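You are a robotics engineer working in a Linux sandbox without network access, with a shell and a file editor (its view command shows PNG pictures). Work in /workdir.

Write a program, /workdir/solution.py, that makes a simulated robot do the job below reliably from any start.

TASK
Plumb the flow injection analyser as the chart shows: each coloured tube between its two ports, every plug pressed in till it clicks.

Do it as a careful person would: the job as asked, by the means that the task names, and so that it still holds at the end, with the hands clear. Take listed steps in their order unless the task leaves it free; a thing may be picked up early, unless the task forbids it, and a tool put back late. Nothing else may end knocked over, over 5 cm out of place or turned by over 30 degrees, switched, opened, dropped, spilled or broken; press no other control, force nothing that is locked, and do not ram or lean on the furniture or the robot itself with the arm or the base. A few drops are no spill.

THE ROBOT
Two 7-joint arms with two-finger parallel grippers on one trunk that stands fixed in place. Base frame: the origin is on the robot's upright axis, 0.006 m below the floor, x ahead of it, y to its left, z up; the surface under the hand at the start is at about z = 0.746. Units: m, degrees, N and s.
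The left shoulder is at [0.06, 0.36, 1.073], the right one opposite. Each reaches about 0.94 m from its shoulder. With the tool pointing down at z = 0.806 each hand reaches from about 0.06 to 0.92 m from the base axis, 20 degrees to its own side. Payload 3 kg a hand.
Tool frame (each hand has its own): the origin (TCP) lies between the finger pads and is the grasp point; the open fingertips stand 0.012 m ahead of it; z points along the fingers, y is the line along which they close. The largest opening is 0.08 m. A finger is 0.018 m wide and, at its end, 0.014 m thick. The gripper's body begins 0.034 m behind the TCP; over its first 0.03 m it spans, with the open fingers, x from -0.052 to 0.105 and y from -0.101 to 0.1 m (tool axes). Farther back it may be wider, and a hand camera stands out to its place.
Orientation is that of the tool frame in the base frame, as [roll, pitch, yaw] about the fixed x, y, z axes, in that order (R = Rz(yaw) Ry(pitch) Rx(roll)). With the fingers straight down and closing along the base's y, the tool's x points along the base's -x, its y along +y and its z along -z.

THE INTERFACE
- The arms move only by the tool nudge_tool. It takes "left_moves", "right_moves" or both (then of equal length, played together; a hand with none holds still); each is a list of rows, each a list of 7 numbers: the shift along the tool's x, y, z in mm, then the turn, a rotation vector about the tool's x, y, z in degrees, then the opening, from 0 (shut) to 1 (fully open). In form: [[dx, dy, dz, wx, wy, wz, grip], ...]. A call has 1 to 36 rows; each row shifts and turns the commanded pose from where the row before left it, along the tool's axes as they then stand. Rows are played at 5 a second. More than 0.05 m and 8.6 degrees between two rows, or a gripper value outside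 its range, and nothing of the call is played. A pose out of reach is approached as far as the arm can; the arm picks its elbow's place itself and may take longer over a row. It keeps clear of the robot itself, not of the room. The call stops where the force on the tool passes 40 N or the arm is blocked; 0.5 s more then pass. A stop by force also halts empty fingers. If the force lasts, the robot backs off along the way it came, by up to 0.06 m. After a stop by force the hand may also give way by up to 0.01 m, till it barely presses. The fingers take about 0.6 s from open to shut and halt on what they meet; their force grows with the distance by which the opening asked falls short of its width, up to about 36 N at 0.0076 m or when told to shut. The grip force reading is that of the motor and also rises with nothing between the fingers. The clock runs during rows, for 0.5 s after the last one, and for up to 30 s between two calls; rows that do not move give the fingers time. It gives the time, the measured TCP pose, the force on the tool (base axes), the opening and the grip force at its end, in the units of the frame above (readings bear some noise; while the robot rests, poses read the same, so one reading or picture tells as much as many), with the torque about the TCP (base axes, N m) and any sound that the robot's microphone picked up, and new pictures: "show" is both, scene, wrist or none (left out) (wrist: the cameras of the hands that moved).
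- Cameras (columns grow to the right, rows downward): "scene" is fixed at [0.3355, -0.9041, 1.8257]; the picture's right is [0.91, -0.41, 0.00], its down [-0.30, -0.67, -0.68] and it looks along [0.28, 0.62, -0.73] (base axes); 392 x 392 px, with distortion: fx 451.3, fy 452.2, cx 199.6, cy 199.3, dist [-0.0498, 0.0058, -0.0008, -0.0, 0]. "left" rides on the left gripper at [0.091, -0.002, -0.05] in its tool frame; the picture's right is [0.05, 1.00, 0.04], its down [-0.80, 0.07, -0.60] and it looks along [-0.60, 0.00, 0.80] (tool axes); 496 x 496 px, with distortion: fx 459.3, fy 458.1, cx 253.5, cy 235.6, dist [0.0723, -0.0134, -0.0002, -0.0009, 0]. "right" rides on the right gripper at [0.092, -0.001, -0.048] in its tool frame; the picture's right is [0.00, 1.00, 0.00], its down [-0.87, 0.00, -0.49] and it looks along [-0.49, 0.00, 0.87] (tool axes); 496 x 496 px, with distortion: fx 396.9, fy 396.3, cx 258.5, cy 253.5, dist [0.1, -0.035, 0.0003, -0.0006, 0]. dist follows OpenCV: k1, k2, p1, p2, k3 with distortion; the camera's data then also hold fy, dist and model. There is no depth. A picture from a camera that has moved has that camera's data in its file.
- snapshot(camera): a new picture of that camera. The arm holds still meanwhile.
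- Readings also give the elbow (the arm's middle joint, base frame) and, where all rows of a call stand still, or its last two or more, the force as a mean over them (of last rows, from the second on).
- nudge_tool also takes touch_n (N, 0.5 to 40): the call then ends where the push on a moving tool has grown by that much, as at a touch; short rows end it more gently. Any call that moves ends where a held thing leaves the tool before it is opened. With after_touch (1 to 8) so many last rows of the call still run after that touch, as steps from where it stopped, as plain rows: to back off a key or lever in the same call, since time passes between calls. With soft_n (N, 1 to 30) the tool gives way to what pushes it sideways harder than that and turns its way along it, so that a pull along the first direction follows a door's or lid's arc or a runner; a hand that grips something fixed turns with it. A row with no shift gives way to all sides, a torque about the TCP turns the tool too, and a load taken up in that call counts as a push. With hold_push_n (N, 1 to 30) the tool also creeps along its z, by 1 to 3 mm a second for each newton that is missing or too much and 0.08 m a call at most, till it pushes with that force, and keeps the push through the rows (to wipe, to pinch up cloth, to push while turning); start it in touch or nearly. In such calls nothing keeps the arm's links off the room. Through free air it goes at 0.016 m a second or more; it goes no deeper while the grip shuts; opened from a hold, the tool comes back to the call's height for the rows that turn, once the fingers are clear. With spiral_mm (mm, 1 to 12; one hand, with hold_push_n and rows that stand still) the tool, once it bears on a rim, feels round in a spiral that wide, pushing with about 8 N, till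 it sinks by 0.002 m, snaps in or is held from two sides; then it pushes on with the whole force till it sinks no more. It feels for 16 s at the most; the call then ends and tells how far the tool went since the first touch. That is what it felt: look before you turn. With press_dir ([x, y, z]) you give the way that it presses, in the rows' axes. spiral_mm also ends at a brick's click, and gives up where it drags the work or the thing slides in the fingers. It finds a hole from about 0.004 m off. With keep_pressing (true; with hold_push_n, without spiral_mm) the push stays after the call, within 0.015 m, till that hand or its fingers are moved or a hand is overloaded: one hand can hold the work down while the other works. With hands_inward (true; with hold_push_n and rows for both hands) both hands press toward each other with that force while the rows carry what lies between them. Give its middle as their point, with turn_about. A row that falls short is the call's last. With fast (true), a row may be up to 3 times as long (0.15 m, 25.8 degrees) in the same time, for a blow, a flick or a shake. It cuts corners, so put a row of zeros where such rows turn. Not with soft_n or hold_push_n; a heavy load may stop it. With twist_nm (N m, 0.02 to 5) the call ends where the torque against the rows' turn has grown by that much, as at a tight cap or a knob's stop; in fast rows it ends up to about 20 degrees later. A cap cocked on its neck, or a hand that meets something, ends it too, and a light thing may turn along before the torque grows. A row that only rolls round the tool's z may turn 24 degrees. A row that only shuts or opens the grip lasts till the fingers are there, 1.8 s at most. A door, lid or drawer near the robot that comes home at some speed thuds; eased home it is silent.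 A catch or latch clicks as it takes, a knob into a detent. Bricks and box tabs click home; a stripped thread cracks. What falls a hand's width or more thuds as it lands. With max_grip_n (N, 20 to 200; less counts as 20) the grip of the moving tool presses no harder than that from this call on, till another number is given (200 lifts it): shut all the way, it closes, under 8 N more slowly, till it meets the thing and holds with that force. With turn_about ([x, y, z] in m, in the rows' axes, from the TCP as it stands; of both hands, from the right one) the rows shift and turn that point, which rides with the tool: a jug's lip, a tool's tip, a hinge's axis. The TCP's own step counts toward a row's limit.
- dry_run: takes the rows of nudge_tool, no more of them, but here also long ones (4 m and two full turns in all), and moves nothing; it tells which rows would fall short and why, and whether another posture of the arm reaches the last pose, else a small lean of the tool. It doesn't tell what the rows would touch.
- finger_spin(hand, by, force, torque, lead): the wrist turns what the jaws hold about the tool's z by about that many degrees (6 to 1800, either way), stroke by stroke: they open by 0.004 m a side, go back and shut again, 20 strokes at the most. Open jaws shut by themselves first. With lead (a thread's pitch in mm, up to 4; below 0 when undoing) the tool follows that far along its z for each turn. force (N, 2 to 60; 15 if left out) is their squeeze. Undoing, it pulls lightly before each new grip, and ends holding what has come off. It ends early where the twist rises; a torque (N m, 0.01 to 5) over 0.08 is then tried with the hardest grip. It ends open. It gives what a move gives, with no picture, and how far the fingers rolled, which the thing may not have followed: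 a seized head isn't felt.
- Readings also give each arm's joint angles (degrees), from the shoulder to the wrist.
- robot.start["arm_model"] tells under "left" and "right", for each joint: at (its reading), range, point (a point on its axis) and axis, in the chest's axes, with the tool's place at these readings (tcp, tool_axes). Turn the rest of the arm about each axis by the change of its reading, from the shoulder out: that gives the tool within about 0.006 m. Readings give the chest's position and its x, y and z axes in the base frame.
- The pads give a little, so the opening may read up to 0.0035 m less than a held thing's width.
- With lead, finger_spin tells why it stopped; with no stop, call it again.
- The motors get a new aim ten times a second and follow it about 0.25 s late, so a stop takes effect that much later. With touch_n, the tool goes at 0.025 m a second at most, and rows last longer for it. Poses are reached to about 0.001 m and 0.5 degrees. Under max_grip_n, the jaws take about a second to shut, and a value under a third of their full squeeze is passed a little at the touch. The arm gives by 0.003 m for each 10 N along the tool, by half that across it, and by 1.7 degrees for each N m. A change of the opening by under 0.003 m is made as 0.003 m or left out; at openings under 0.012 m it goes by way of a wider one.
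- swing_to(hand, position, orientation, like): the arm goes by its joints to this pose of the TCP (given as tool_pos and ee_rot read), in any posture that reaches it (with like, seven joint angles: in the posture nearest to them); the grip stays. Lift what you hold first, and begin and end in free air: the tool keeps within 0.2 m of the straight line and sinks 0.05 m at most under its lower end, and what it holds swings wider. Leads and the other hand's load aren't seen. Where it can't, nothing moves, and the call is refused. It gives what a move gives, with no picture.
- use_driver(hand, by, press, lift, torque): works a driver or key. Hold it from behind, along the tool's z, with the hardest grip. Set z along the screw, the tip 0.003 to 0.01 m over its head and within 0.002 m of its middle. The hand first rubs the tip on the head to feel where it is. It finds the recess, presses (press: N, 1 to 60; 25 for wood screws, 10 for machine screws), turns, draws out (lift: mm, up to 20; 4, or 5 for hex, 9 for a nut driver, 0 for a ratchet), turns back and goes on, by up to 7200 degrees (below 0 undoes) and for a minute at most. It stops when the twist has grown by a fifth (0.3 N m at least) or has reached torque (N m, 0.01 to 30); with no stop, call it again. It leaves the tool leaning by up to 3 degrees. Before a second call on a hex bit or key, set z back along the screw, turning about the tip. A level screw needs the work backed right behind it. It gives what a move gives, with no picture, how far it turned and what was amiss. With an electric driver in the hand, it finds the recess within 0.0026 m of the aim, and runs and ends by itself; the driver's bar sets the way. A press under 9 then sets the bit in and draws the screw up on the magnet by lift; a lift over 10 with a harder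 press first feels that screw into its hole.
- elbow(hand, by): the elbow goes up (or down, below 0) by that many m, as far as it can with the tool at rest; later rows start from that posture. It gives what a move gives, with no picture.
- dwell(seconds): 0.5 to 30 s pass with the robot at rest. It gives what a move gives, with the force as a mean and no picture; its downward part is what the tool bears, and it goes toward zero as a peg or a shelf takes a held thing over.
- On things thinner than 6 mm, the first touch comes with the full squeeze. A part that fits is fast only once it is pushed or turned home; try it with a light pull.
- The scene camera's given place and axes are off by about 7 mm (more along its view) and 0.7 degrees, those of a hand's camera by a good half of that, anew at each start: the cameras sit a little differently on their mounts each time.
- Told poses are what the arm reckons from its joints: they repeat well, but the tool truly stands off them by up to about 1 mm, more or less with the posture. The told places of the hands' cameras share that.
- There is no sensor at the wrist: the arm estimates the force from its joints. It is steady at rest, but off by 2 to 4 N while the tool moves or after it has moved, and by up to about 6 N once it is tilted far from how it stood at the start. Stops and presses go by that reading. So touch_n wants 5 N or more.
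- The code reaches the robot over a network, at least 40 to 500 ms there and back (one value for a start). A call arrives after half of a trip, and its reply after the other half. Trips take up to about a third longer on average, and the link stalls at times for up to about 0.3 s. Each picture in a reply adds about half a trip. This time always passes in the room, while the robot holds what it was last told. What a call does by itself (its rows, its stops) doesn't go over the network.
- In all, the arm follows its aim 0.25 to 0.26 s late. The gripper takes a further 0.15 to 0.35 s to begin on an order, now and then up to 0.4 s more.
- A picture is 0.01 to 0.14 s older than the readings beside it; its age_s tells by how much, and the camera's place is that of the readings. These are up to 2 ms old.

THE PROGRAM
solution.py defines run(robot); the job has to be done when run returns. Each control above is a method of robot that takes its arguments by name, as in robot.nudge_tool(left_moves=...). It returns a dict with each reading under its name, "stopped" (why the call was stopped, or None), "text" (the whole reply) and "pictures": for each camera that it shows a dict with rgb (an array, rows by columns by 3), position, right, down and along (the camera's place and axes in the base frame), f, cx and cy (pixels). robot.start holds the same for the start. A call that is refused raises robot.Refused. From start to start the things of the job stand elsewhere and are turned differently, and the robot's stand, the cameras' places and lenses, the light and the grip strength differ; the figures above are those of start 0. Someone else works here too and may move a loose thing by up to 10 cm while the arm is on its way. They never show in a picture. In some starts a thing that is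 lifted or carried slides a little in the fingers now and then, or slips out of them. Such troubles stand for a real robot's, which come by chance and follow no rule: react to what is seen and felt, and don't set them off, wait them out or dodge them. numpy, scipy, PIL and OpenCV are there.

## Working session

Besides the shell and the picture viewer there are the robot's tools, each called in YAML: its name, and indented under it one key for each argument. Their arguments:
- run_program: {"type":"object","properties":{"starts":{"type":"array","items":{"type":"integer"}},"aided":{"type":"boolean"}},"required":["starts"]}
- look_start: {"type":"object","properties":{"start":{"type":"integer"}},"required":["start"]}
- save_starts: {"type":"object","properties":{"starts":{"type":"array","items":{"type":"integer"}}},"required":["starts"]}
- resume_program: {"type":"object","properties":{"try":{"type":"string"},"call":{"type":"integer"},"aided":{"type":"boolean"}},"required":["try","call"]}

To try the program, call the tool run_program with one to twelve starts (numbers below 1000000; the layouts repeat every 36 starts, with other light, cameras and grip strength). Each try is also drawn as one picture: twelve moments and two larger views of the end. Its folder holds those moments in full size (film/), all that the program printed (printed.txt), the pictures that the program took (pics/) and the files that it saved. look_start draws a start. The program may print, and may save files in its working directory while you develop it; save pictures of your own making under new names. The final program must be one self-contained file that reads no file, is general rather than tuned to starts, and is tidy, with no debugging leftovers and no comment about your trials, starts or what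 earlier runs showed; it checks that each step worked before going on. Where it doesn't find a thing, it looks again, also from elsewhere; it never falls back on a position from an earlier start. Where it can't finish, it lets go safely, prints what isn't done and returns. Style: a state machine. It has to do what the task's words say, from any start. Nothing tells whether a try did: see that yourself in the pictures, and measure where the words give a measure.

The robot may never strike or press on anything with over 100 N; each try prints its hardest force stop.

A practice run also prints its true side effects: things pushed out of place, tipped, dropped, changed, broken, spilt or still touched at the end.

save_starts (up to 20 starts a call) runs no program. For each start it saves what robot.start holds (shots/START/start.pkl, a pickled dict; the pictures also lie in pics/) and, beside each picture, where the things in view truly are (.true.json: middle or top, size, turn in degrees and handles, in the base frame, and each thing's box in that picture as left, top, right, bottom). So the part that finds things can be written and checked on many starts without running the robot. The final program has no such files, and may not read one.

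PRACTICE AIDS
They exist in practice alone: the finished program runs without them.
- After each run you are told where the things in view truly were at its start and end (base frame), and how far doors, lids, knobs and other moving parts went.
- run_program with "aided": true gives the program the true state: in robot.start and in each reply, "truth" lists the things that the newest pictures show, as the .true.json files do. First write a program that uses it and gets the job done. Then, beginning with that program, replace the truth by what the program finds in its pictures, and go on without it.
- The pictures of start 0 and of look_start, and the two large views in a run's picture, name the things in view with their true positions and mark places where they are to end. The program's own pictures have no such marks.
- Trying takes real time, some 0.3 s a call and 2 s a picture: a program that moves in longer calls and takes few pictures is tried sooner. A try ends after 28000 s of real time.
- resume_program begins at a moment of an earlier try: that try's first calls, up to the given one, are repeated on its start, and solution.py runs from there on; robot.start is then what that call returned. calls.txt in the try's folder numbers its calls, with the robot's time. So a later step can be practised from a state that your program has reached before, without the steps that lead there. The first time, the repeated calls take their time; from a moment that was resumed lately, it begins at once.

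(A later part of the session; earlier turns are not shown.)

View /workdir/v/e0.png

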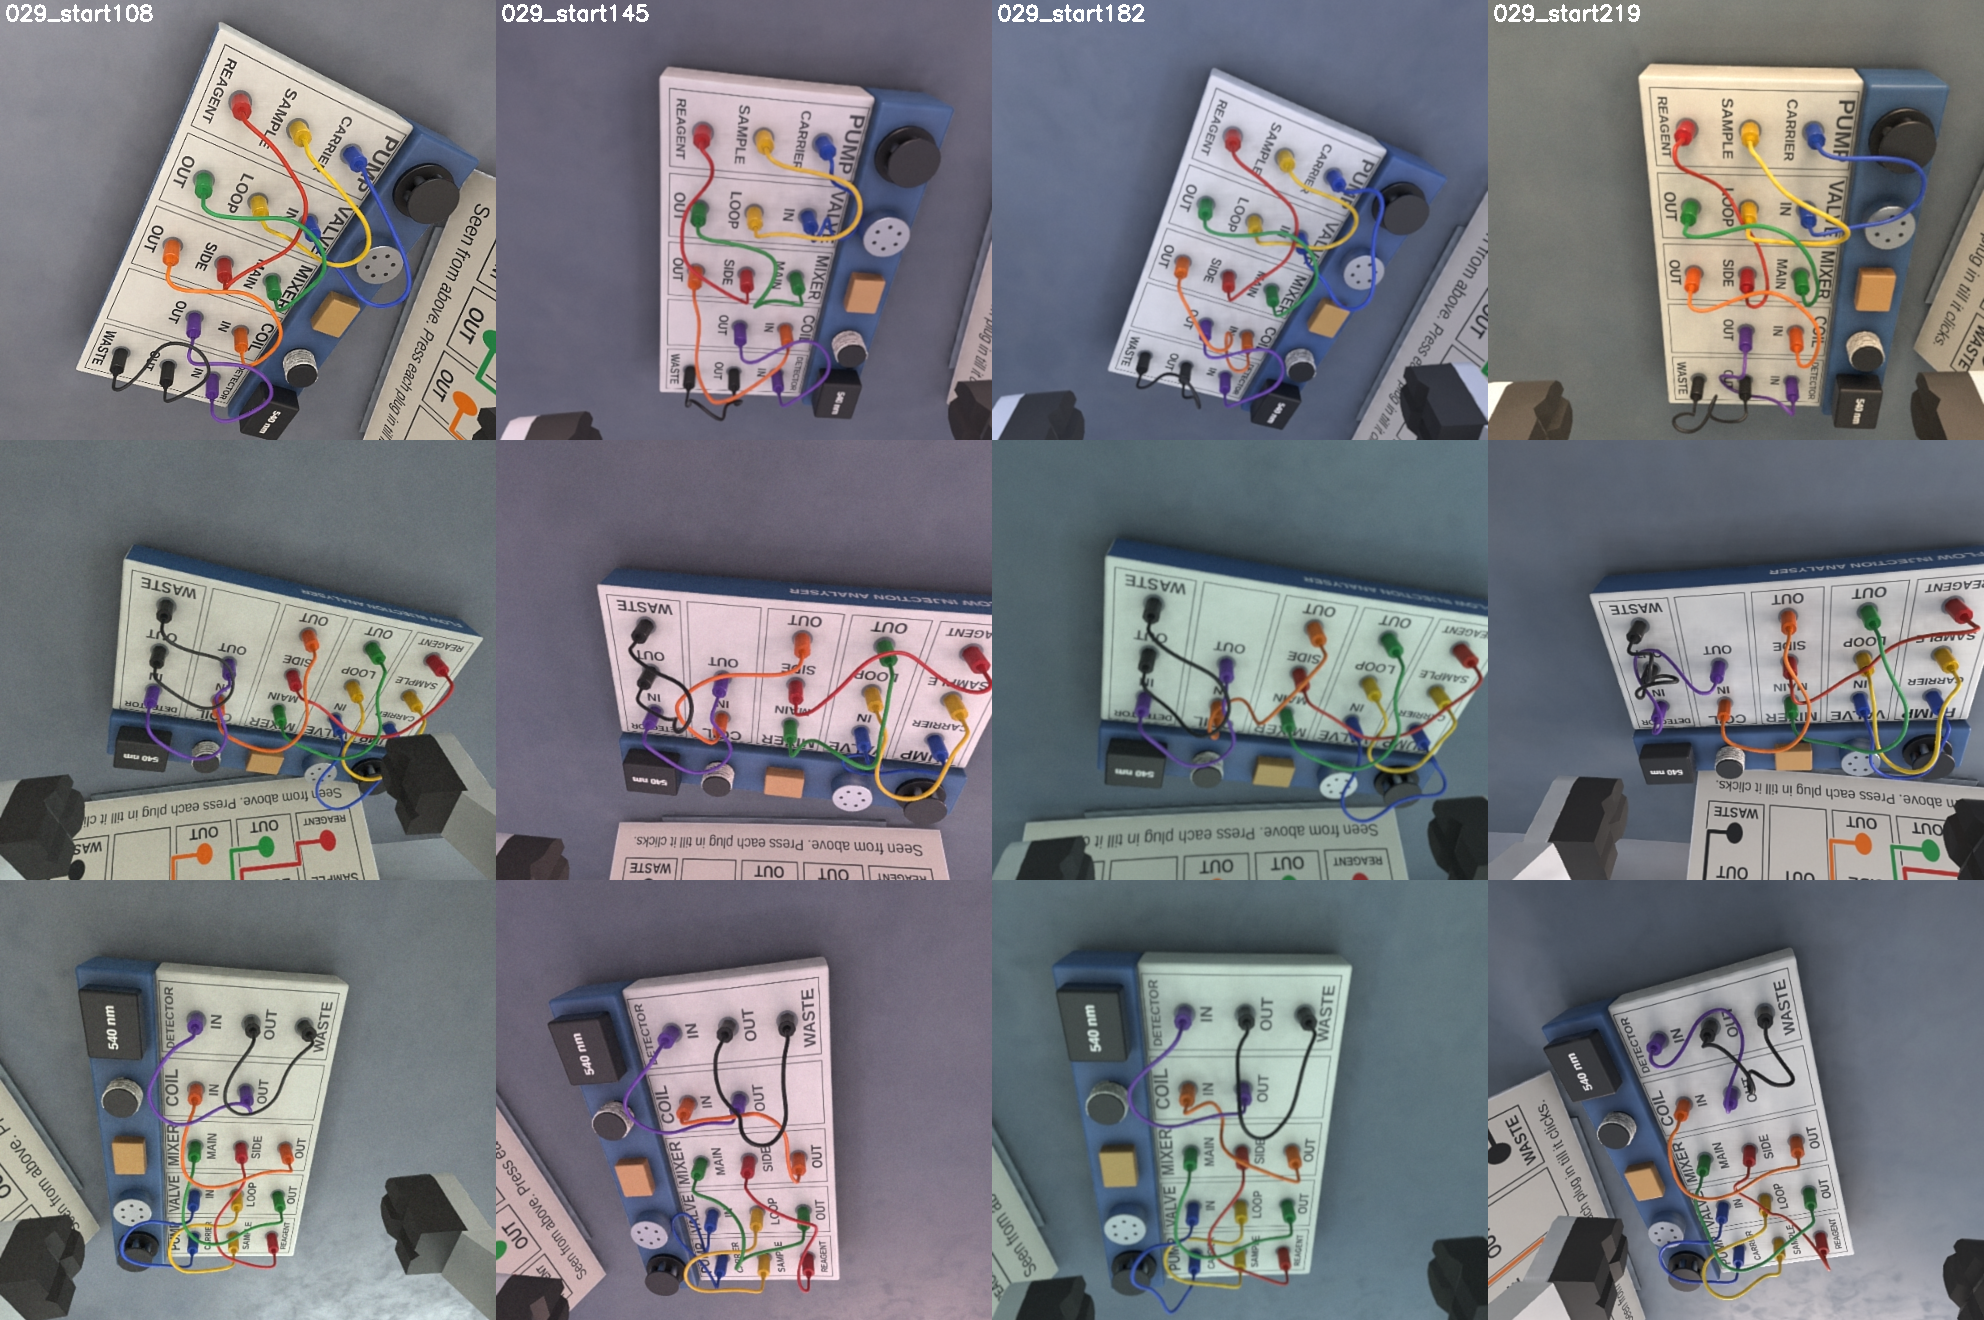

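View /workdir/v/e1.png

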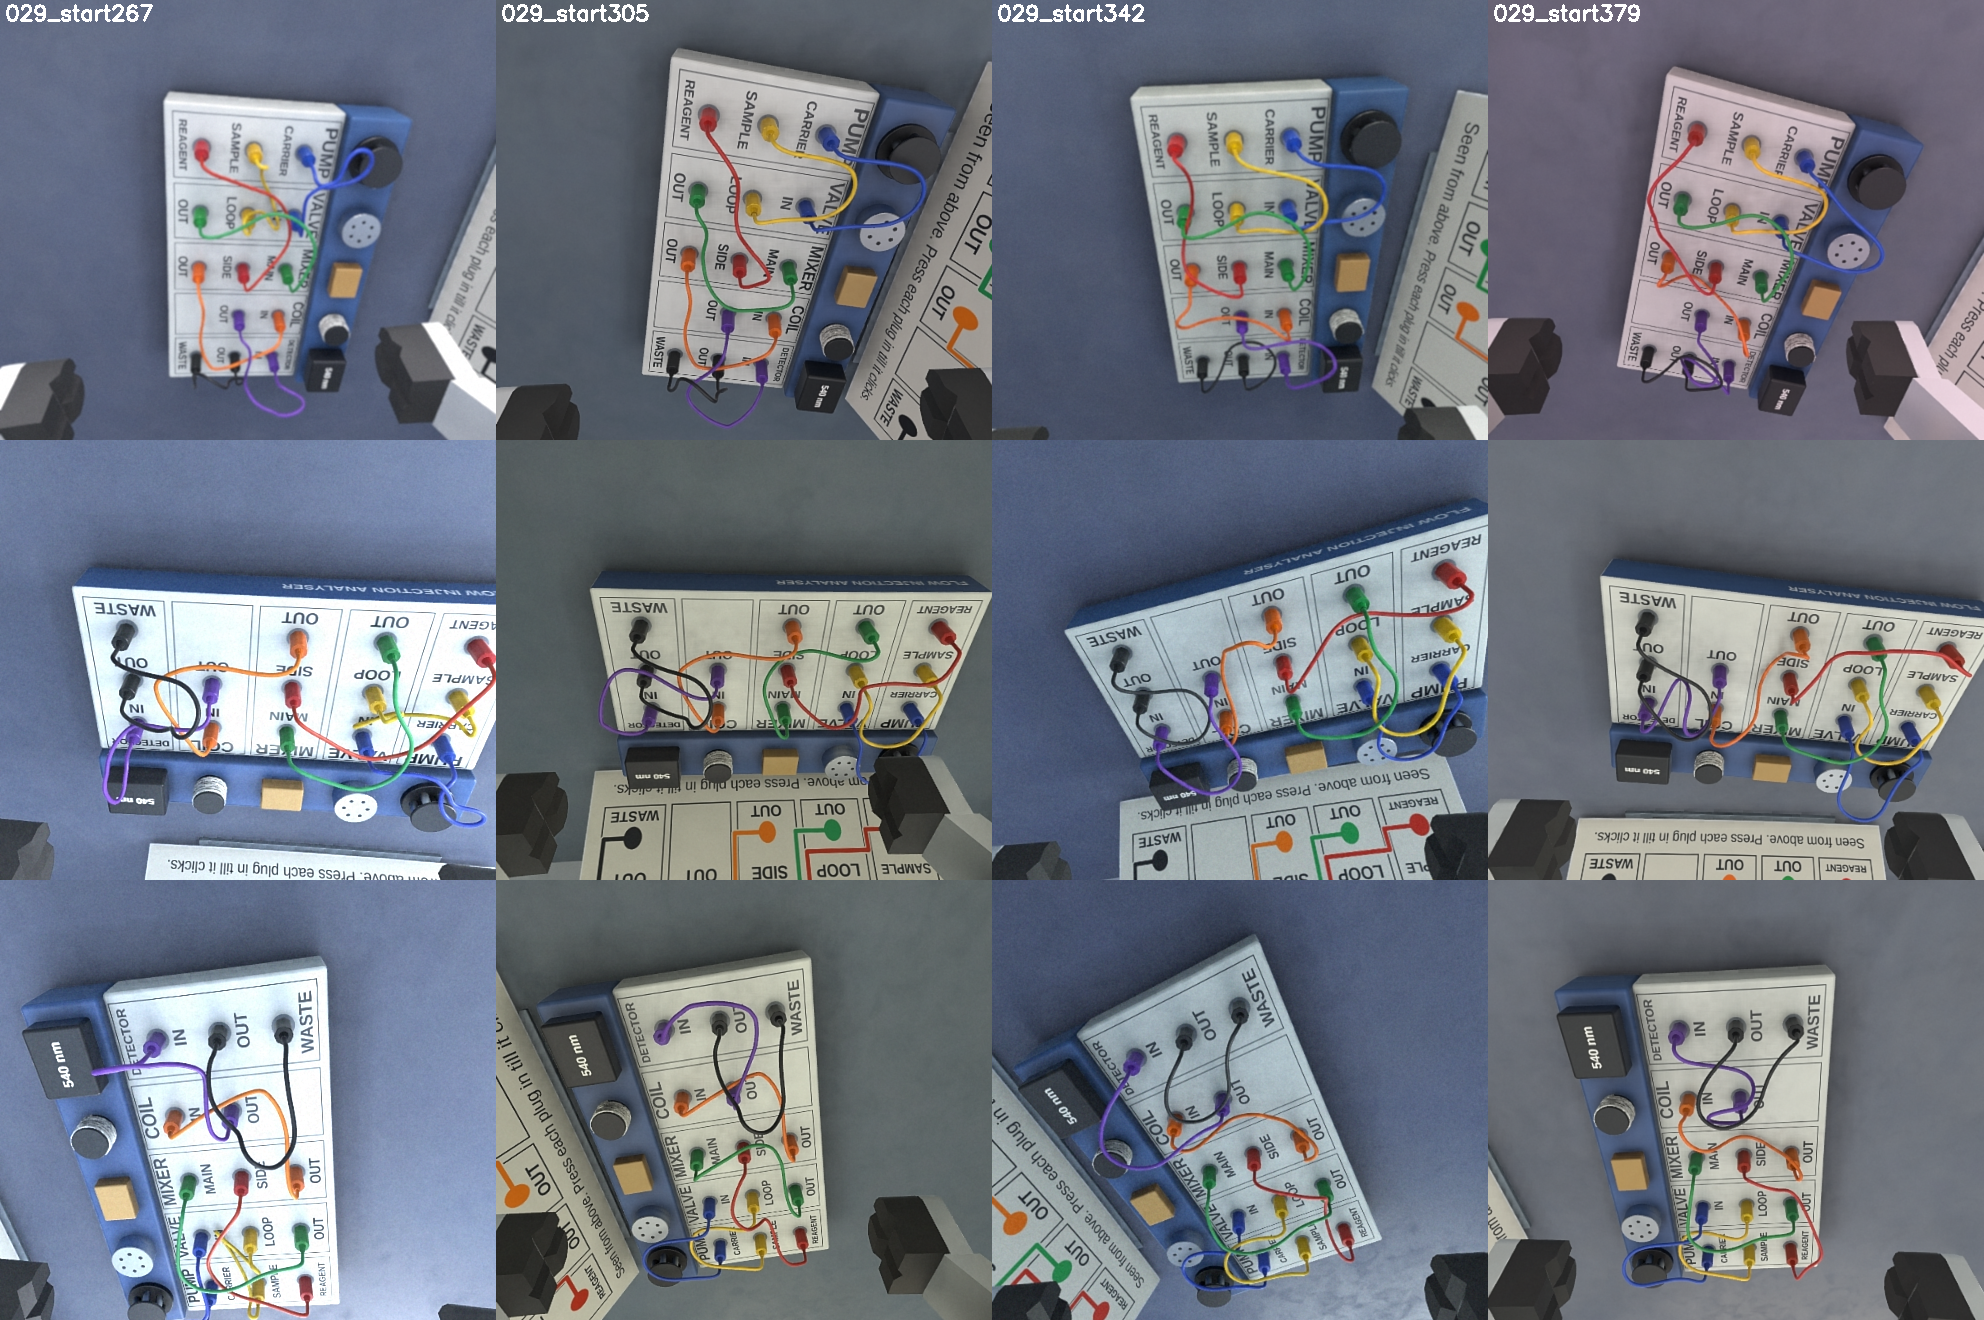

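View /workdir/v/e2.png

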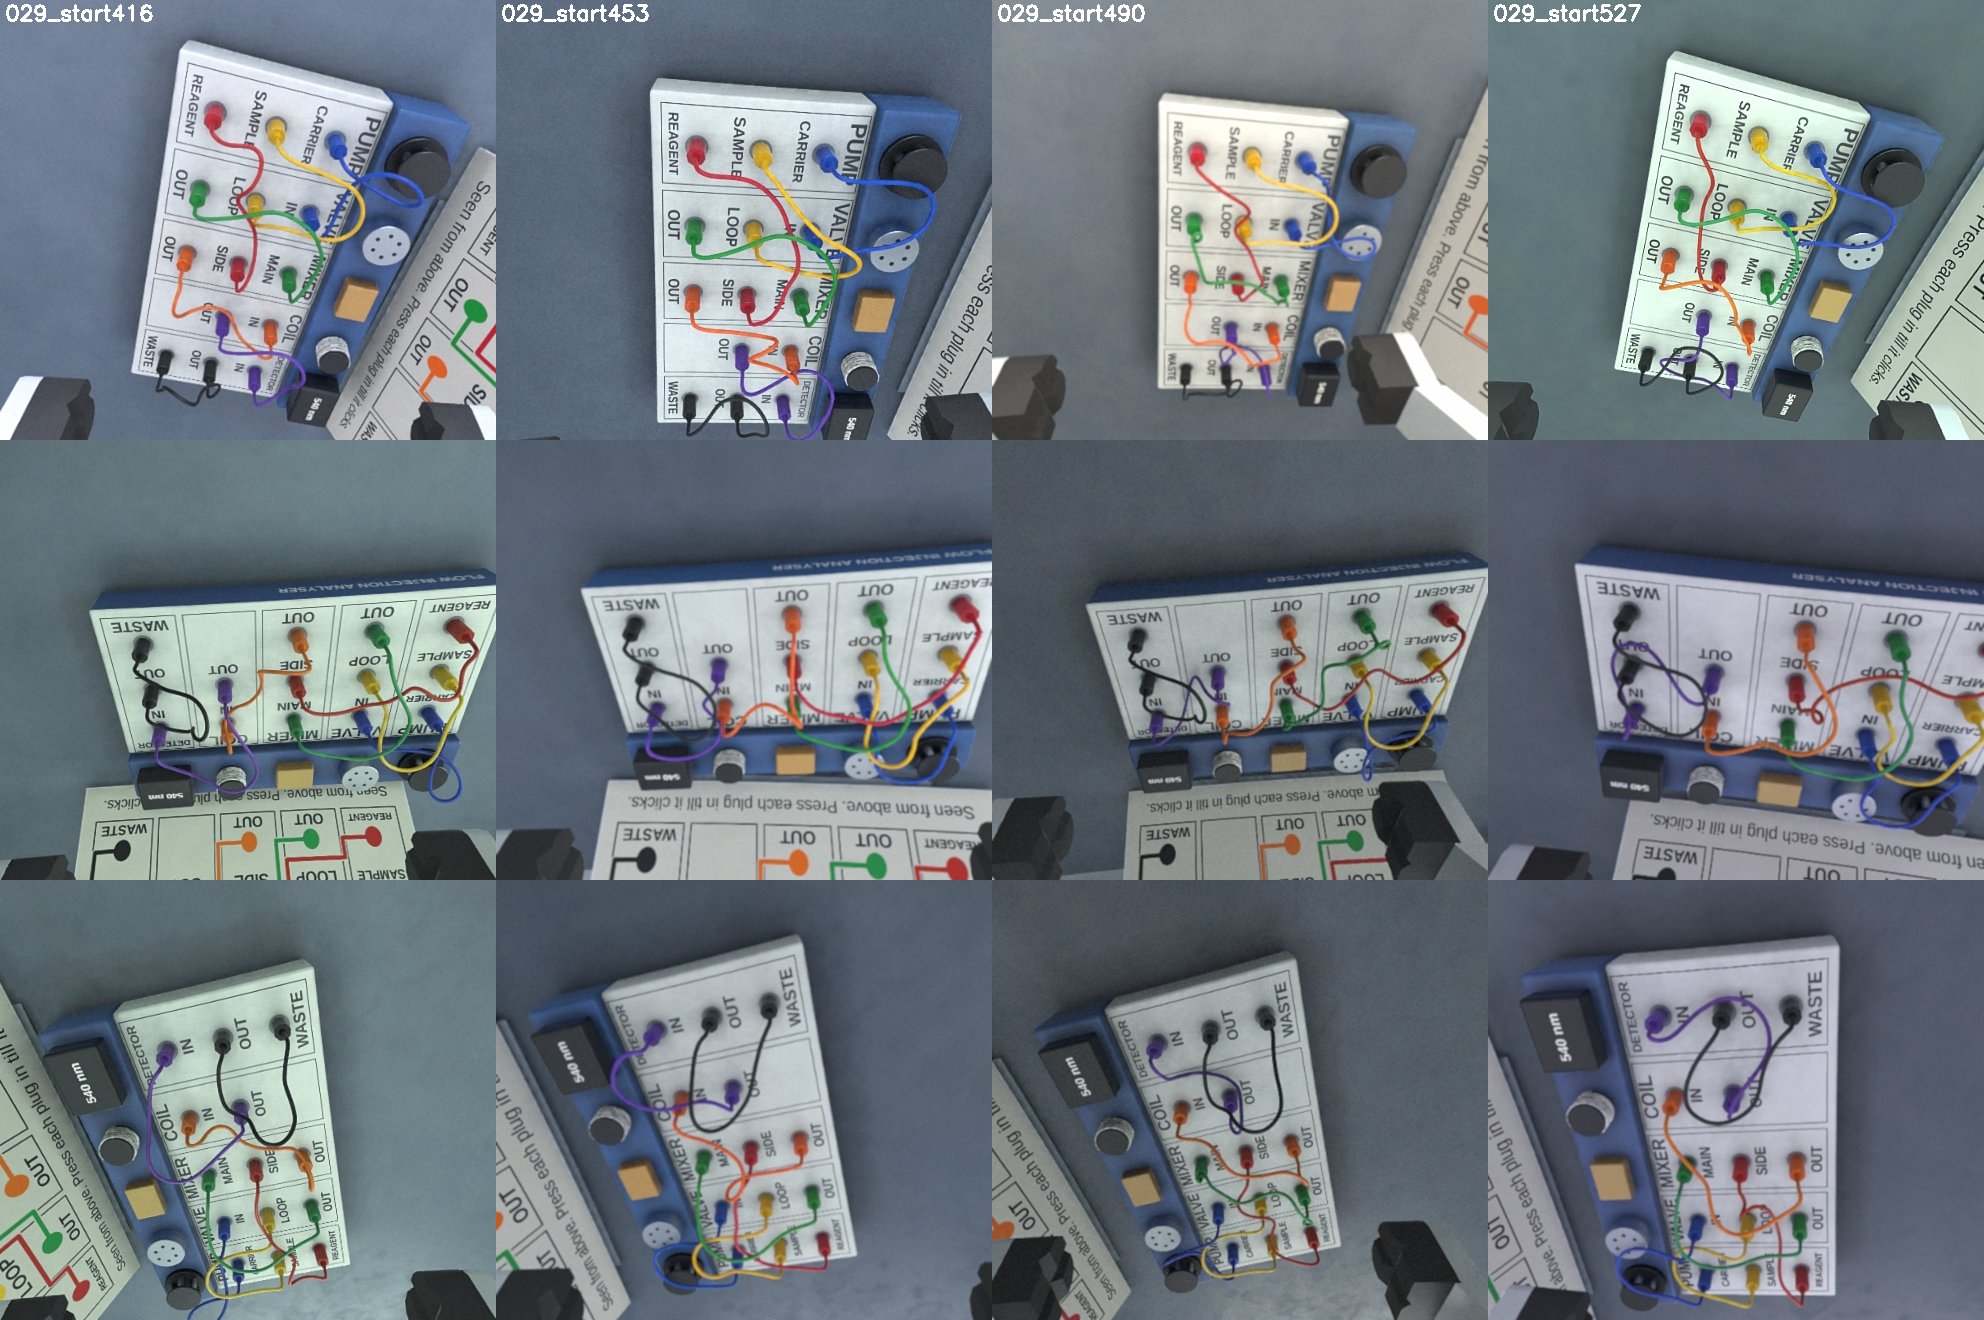

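```bash
cd /workdir && head -5 runs/029_start490/calls.txt | cut -c1-300; grep -n -i "stop\|force" runs/029_start490/calls.txt | cut -c1-260 | head -40; cat src/g_rig.py
```

```text
1 3.9 s nudge_tool
2 5.3 s swing_to
3 6.1 s swing_to
4 7.5 s swing_to
5 7.7 s snapshot
# ---------------------------------------------------------------- the robot


class Setback(Exception):
    """A step did not go as planned; the state machine takes stock and goes on."""


FAST, STEADY, SLOW, CREEP = 0.04, 0.018, 0.008, 0.001  # metres a row
SHUT, AJAR, WIDE = 0.0, 0.021, 0.03  # openings round a plug
TURN_A_ROW, ROWS_A_CALL = 8.0, 36
DRIFT = np.radians(12)  # how far a joint may stray from the planned posture

# Where the hands are, and how their arms stand there.
Stance = namedtuple("Stance", "poses joints")


class Rig:
    """The robot's readings and moves. Every move is first checked against the room and the other arm."""

    def __init__(self, robot):
        self.robot = robot
        self.reply = start = robot.start
        chest = Pose(np.array(start["chest position"]), np.array(start["chest axes"]).T)
        self.fixes = {hand: np.zeros(6) for hand in HANDS}
        self.chains = {}
        for hand in HANDS:
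            camera = self.pose(hand).inverse().then(View(start["pictures"][hand], hand, self.fixes[hand]).eye)
            self.chains[hand] = Chain(start["arm_model"][hand], chest, SIDE[hand], camera)
        self.asked = {hand: min(self.width(hand), FULL_OPENING) for hand in HANDS}
        self.floor, self.room = TABLE_GUESS, {}
        self.clicks = self.pops = 0
        self.chance, self.whim = np.random.default_rng(0), 0.0

    # ------------------------------------------------------------ readings

    def call(self, control, **arguments):
        try:
            self.reply = getattr(self.robot, control)(**arguments)
        except self.robot.Refused as refusal:
            raise Setback(f"refused: {refusal}") from refusal
        sounds = [line for line in self.reply["text"].splitlines() if line.startswith("heard")]
        self.clicks += any("snap" in line or "click" in line for line in sounds)
        self.pops += any("pop" in line for line in sounds)
        return self.reply["stopped"]

    def pose(self, hand):
        axes = Rotation.from_euler("xyz", self.reply[f"{hand}_ee_rot"], degrees=True).as_matrix()
        return Pose(np.array(self.reply[f"{hand}_tool_pos"], float), axes)

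    def joints(self, hand):
        return np.radians(self.reply[f"{hand}_joint angles"])

    def stance(self):
        return Stance(*({hand: reading(hand) for hand in HANDS} for reading in (self.pose, self.joints)))

    def width(self, hand):
        return float(self.reply[f"{hand}_width"])

    def force(self, hand):
        return np.array(self.reply[f"{hand}_ft_force"], float)

    def look(self, hand):
        bodies = [arm_body(self.chains[each], self.joints(each), self.pose(each), self.width(each)) for each in HANDS]
        return View(self.robot.snapshot(camera=hand)["pictures"][hand], hand, self.fixes[hand], bodies)

    def aimed(self, hand, target, yaw, lean, distance):
        """The tool's pose from which its camera looks at the target, leaning this far from plumb."""
        camera = self.chains[hand].camera
        R = fingers_down(yaw, lean - angle_between(camera.R[:, 2], UP))
        return Pose(np.asarray(target) - R @ (camera.p + distance * camera.R[:, 2]), R)

    # ------------------------------------------------------------ foresight

    def body(self, hand, pose, joints):
        return arm_body(self.chains[hand], joints, pose, max(self.width(hand), self.asked[hand]))

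    def gaps(self, bodies, moving):
        """The gaps between the arms, and from the moving ones to the table and each thing in the room."""
        gaps = [bodies["left"].gap(bodies["right"])] if len(bodies) == 2 else []
        for hand in moving:
            gaps.append(bodies[hand].low[2] - self.floor + 0.004)
            gaps += [bodies[hand].gap(thing) for thing in self.room.values()]
        return np.array(gaps)

    def strain(self, poses, opening=AJAR, fingers=True):
        """How awkward it is to hold one hand or both at these poses; infinite if it can't be done."""
        cost, bodies = 0.0, {}
        for hand, pose in poses.items():
            chain = self.chains[hand]
            joints = chain.reach(pose)
            if joints is None or chain.ease(joints) < 5:
                return np.inf
            cost += (max(0.0, 24 - chain.ease(joints)) / 10) ** 3
            bodies[hand] = arm_body(chain, joints, pose, opening, fingers)
        gaps = self.gaps(bodies, poses)
        if gaps.min() < 0.003:
            return np.inf
        gaps[0] -= 0.008 * (len(poses) == 2)
        return cost + float(np.sum((np.maximum(0.011 - gaps, 0) / 0.008) ** 2))

    def cheapest(self, options, strain):
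        """The (cost, option) with the least sum of its own cost and its strain; (inf, None) if none works.

        After a setback some whim is added to the costs, so that a step is not tried twice in the same way.
        """
        best = (np.inf, None)
        options = [(cost + self.whim * self.chance.random(), option) for cost, option in options]
        for cost, option in sorted(options, key=lambda pair: pair[0]):
            if cost >= best[0] - 0.2:
                break
            best = min(best, (cost + strain(option), option), key=lambda pair: pair[0])
        return best

    def paths(self, poses, goals, pace):
        """Each moving hand's pose at every row on the straight way to its goal."""
        rows = 1.0
        for hand, goal in goals.items():
            way = self.chains[hand].way(poses[hand], goal, np.linspace(0, 1, 17))
            turning = 16 * max(norm(a.step_to(b)[3:]) for a, b in zip(way, way[1:]))
            rows = max(rows, norm(goal.p - poses[hand].p) / pace, turning / TURN_A_ROW)
        # Speeding up over four rows, one period of a hanging tube, leaves it without swing.
        speed = np.convolve(np.ones(int(np.ceil(rows))), np.ones(4 if pace > SLOW else 1))
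        parts = np.cumsum([0, *speed]) / speed.sum()
        return {hand: self.chains[hand].way(poses[hand], goal, parts) for hand, goal in goals.items()}

    def foresee(self, stance, goals, pace, allowed=None):
        """The stance after a straight move; None unless it keeps its margin, or as much of it as its ends do."""
        paths = self.paths(stance.poses, goals, pace)
        stances = [stance]
        for row in list(zip(*paths.values()))[1:]:
            poses, joints = map(dict, stances[-1])
            for hand, pose in zip(paths, row):
                chain = self.chains[hand]
                solved = chain.solve(pose, joints[hand])
                if solved is None or np.abs(solved - joints[hand]).max() > 0.5:
                    return None
                if chain.ease(solved) < min(0.0, chain.ease(stance.joints[hand]) - 3.0):
                    return None
                poses[hand], joints[hand] = pose, solved
            if allowed and not allowed(poses):
                return None
            stances.append(Stance(poses, joints))

        def gaps(at):
            return self.gaps({hand: self.body(hand, at.poses[hand], at.joints[hand]) for hand in HANDS}, goals)

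        first, last = gaps(stance), gaps(stances[-1])
        least = np.minimum(np.clip(last, 0.0, pace / 2), first) - 0.0015
        return stances[-1] if all(last >= least) and all(all(gaps(at) >= least) for at in stances[1:-1]) else None

    def settled(self, stance):
        """The same poses, with those elbows upright again that have strayed and have room to come back."""
        bodies = {hand: self.body(hand, stance.poses[hand], stance.joints[hand]) for hand in HANDS}
        joints = dict(stance.joints)
        for hand, pose in stance.poses.items():
            upright = self.chains[hand].reach(pose)
            if upright is not None and np.abs(upright - joints[hand]).max() > DRIFT:
                tidied = {**bodies, hand: self.body(hand, pose, upright)}
                if all(self.gaps(tidied, [hand]) > np.minimum(self.gaps(bodies, [hand]) - 0.002, 0.005)):
                    bodies, joints[hand] = tidied, upright
        return Stance(stance.poses, joints)

    def varied(self, via, ends, size):
        """A random stop near this one: shifted by about `size`, and turned part way to an end or upright."""
        stop, common = {}, self.chance.normal(size=3)
        for hand, pose in via.items():
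            chain = self.chains[hand]
            shift = size * (0.6 * common + self.chance.random() * (self.chance.normal(size=3) + SIDE[hand] * EY))
            others = [*(end[hand] for end in ends), Pose(pose.p, fingers_down(chain.yaw(pose)))]
            pose, = chain.way(pose, others[self.chance.integers(3)], min(1.0, 12 * size * self.chance.random()))
            stop[hand] = pose.shifted(shift).at_height(via[hand].p[2] + 0.6 * abs(shift[2]))
        return stop

    def find_way(self, vias, goals, allowed):
        """Stops near these vias through which the hands get to their goals."""
        for least in (0.0, 0.02, 0.04, 0.06, 0.09, 0.12):
            stance, stops = self.stance(), []
            for via in vias:
                for size in least + np.linspace(0, 0.1, 20):
                    stop = self.varied(via, (stance.poses, goals), size)
                    there = self.foresee(stance, stop, FAST, allowed)
                    there = there and self.settled(there)
                    if there and via is not vias[-1]:
                        stance, stops = there, [*stops, stop]
                        break
                    if there and self.foresee(there, goals, FAST, allowed):
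                        return [*stops, stop, goals]
        raise Setback("no clear way")

    # ------------------------------------------------------------ moves

    def play(self, steps, **options):
        """Sends each hand's steps as rows; gives why they were stopped, if they were."""
        moves = {f"{hand}_moves": [[*map(float, step), self.asked[hand] / FULL_OPENING] for step in rows]
                 for hand, rows in steps.items()}
        for first in range(0, max(map(len, moves.values())), ROWS_A_CALL):
            part = {name: rows[first:first + ROWS_A_CALL] for name, rows in moves.items()}
            stopped = self.call("nudge_tool", **part, **options)
            if stopped:
                return stopped
        return None

    def jaws(self, hand, opening):
        self.asked[hand] = opening
        self.play({hand: [np.zeros(6)]})

    def shift(self, hand, by, pace, **options):
        """A short, straight and unchecked move, for work in contact."""
        count = max(1, round(norm(by) / pace))
        pose = self.pose(hand)
        return self.play({hand: [pose.step_to(pose.shifted(by / count))] * count}, **options)

    def follow(self, goals, pace, **options):
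        paths = self.paths(self.stance().poses, goals, pace)
        stopped = self.play({hand: [a.step_to(b) for a, b in zip(path, path[1:])] for hand, path in paths.items()},
                            **options)
        if stopped:
            raise Setback(stopped)
        if any(norm(self.pose(hand).p - goal.p) > 0.015 for hand, goal in goals.items()):
            raise Setback("an arm fell short")

    def settle(self):
        """Brings strayed elbows back, in swings so short that the tools stay in place."""
        for hand, upright in self.settled(self.stance()).joints.items():
            pose, joints = self.pose(hand), self.joints(hand)
            angles = Rotation.from_matrix(pose.R).as_euler("xyz", degrees=True).tolist()
            swings = int(np.ceil(np.abs(upright - joints).max() / (2 * DRIFT)))
            with contextlib.suppress(Setback):
                for like in np.degrees(np.linspace(joints, upright, swings + 1)[1:]):
                    self.call("swing_to", hand=hand, position=pose.p.tolist(), orientation=angles, like=like.tolist())

    def go(self, *choices, pace=STEADY, **options):
        """Moves straight to the first of these goals, each for one hand or both, to which the way is clear."""
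        for goals in choices:
            if self.foresee(self.stance(), goals, pace):
                return self.follow(goals, pace, **options)
        raise Setback("no straight way")

    def move(self, hand, pose, pace=SLOW, **options):
        self.go({hand: pose}, pace=pace, **options)

    def travel(self, goals, height=0.0, vias=None, allowed=None):
        """Takes the hands to their goals by any clear way: near these vias, or else at least this high."""
        if vias is None:
            vias = [{hand: poses[hand].at_height(max(poses[hand].p[2], height)) for hand in goals}
                    for poses in (self.stance().poses, goals)]
        for stop in self.find_way(vias, goals, allowed):
            if any(np.abs(self.pose(hand).step_to(pose)).max() > 3 for hand, pose in stop.items()):
                self.follow(stop, FAST)
            self.settle()
```

```bash
cd /workdir && cat sheet.py; ls runs/029_start490/pics/*.png | sed 's/.*\///' | sort -n | tr '\n' ' '; awk '{printf "%s:%s%s ", $1, substr($4,1,2), ($4=="dwell"?"!!!":"")}' runs/029_start490/calls.txt | tr ' ' '\n' | grep '!!!'
```

```text
# sheet.py run from to [step] [cols]
import sys,glob,os,cv2,numpy as np,json
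r='runs/'+sys.argv[1].replace('s','_start'); a,b=int(sys.argv[2]),int(sys.argv[3]); st=int(sys.argv[4]) if len(sys.argv)>4 else 1
cols=int(sys.argv[5]) if len(sys.argv)>5 else 4
n=lambda f:int(os.path.basename(f).split('_')[0])
fs=[f for f in sorted(glob.glob(r+'/pics/*.png'),key=n) if a<=n(f)<=b][::st]
ims=[];S=min(496,1600//cols)
for f in fs:
    im=cv2.resize(cv2.imread(f),(S,S),interpolation=cv2.INTER_AREA); j=json.load(open(f[:-3]+'json'))
    t=os.path.basename(f)[:-4]+' '+' '.join(f'{x:.2f}' for x in j['position'])
    cv2.putText(im,t,(3,14),0,.45,(0,0,0),3);cv2.putText(im,t,(3,14),0,.45,(255,255,255),1); ims.append(im)
ims+=[ims[0]*0]*(-len(ims)%cols)
cv2.imwrite(sys.argv[6] if len(sys.argv)>6 else 'v/a.png',np.vstack([np.hstack(ims[i:i+cols]) for i in range(0,len(ims),cols)])); print(len(fs))
000_left.png 000_right.png 000_scene.png 006_left.png 007_right.png 013_left.png 016_left.png 021_left.png 024_right.png 028_right.png 030_right.png 033_right.png 036_left.png 037_right.png 040_left.png 041_right.png 046_right.png 051_right.png 064_left.png 066_left.png 070_left.png 072_left.png 087_right.png 089_right.png 093_right.png 095_right.png 107_left.png 110_left.png 121_right.png 123_right.png 127_right.png 129_right.png 136_left.png 139_left.png 140_right.png 166_left.png 169_left.png 179_left.png 182_left.png 183_right.png 212_right.png 217_right.png 228_left.png 231_left.png 240_right.png 242_right.png 245_right.png 247_right.png 254_left.png 257_left.png 258_right.png 282_left.png 286_left.png 295_left.png 299_left.png 300_right.png 325_left.png 330_left.png 340_right.png 342_right.png 345_right.png 347_right.png 357_left.png 360_left.png 368_right.png 370_right.png 373_right.png 375_right.png 381_left.png 384_left.png 385_right.png 410_left.png 413_left.png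 421_left.png 424_left.png 425_right.png 450_left.png 453_left.png 465_right.png 468_right.png 477_left.png 479_left.png 482_left.png 484_left.png 490_right.png 493_right.png 494_left.png 518_right.png 521_right.png 532_right.png 535_right.png 536_left.png 572_right.png 585_left.png 587_left.png 590_left.png 592_left.png 598_right.png 601_right.png 602_left.png 625_right.png 628_right.png 640_right.png 643_right.png 644_left.png 674_right.png 675_left.png 684_right.png 696_left.png 698_left.png 701_left.png 703_left.png 714_right.png 718_right.png 726_left.png 728_left.png 731_left.png 733_left.png 739_right.png 742_right.png 743_left.png 767_right.png 770_right.png 782_right.png 785_right.png 786_left.png 812_right.png 816_right.png 827_left.png 829_left.png 833_left.png 835_left.png 843_right.png 846_right.png 854_left.png 856_left.png 861_left.png 863_left.png 869_right.png 873_right.png 874_left.png 898_right.png 901_right.png 911_right.png 914_right.png 915_left.png 943_left.png 948_left.png 958_right.png 960_right.png 963_right.png 965_right.png 978_left.png 980_left.png 983_left.png 985_left.png 995_right.png 998_right.png 1005_left.png 1007_left.png 1010_left.png 1012_left.png 1019_right.png 1022_right.png 1023_left.png 1044_right.png 1047_right.png 1056_right.png 1059_right.png 1060_left.png 1091_right.png 1092_left.png 1116_right.png 1117_left.png 1151_left.png 1154_left.png 1165_right.png 1168_right.png 1176_left.png 1178_left.png 1181_left.png 1183_left.png 1192_right.png 1195_right.png 1196_left.png 1219_right.png 1222_right.png 1230_right.png 1233_right.png 1234_left.png 1249_right.png 1250_left.png 1277_left.png 1279_left.png 1281_right.png 1284_right.png 513:dw!!!
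622:dw!!!
```

```bash
cd /workdir && sed -n 470,520p runs/029_start490/calls.txt | tr '\n' ';'; echo; sed -n 595,630p runs/029_start490/calls.txt | tr '\n' ';'; python sheet.py 029s490 490 690 1 5
```

```text
470 771.7 s nudge_tool;471 775.0 s nudge_tool;472 775.2 s snapshot;473 777.1 s nudge_tool;474 778.3 s nudge_tool;475 779.6 s nudge_tool;476 781.5 s nudge_tool;477 785.5 s nudge_tool;478 788.5 s nudge_tool;479 791.4 s nudge_tool;480 794.2 s nudge_tool;481 797.1 s nudge_tool;482 797.2 s snapshot;483 799.2 s nudge_tool;484 800.9 s nudge_tool;485 801.1 s snapshot;486 801.3 s snapshot;487 803.2 s nudge_tool;488 804.1 s nudge_tool;489 804.9 s nudge_tool;490 805.8 s nudge_tool;491 806.6 s nudge_tool;492 807.5 s nudge_tool;493 808.3 s nudge_tool;494 809.2 s nudge_tool;495 810.2 s nudge_tool;496 811.3 s nudge_tool;497 812.4 s nudge_tool;498 813.4 s nudge_tool;499 814.5 s nudge_tool;500 815.6 s nudge_tool;501 816.7 s nudge_tool;502 817.7 s nudge_tool;503 818.8 s nudge_tool;504 819.9 s nudge_tool;505 820.9 s nudge_tool;506 823.2 s nudge_tool;507 826.2 s nudge_tool;508 827.8 s nudge_tool;509 829.5 s nudge_tool;510 830.8 s nudge_tool;511 832.8 s nudge_tool;512 835.1 s nudge_tool;513 836.8 s dwell;514 837.6 s nudge_tool;515 839.9 s nudge_tool;516 841.0 s nudge_tool;517 842.3 s nudge_tool;518 844.5 s nudge_tool;519 846.1 s nudge_tool;520 853.4 s nudge_tool;
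595 975.9 s nudge_tool;596 976.7 s nudge_tool;597 977.6 s nudge_tool;598 978.5 s nudge_tool;599 979.3 s nudge_tool;600 980.2 s nudge_tool;601 981.0 s nudge_tool;602 982.1 s nudge_tool;603 983.2 s nudge_tool;604 984.2 s nudge_tool;605 985.3 s nudge_tool;606 986.4 s nudge_tool;607 987.4 s nudge_tool;608 988.5 s nudge_tool;609 989.5 s nudge_tool;610 990.6 s nudge_tool;611 991.6 s nudge_tool;612 993.5 s nudge_tool;613 995.8 s nudge_tool;614 996.8 s nudge_tool;615 998.7 s nudge_tool;616 999.8 s nudge_tool;617 1001.8 s nudge_tool;618 1003.5 s nudge_tool;619 1004.8 s nudge_tool;620 1004.9 s snapshot;621 1005.2 s snapshot;622 1007.0 s dwell;623 1009.1 s nudge_tool;624 1011.4 s nudge_tool;625 1012.2 s nudge_tool;626 1014.5 s nudge_tool;627 1016.2 s nudge_tool;628 1017.4 s swing_to;629 1024.7 s nudge_tool;630 1024.8 s snapshot;24
```

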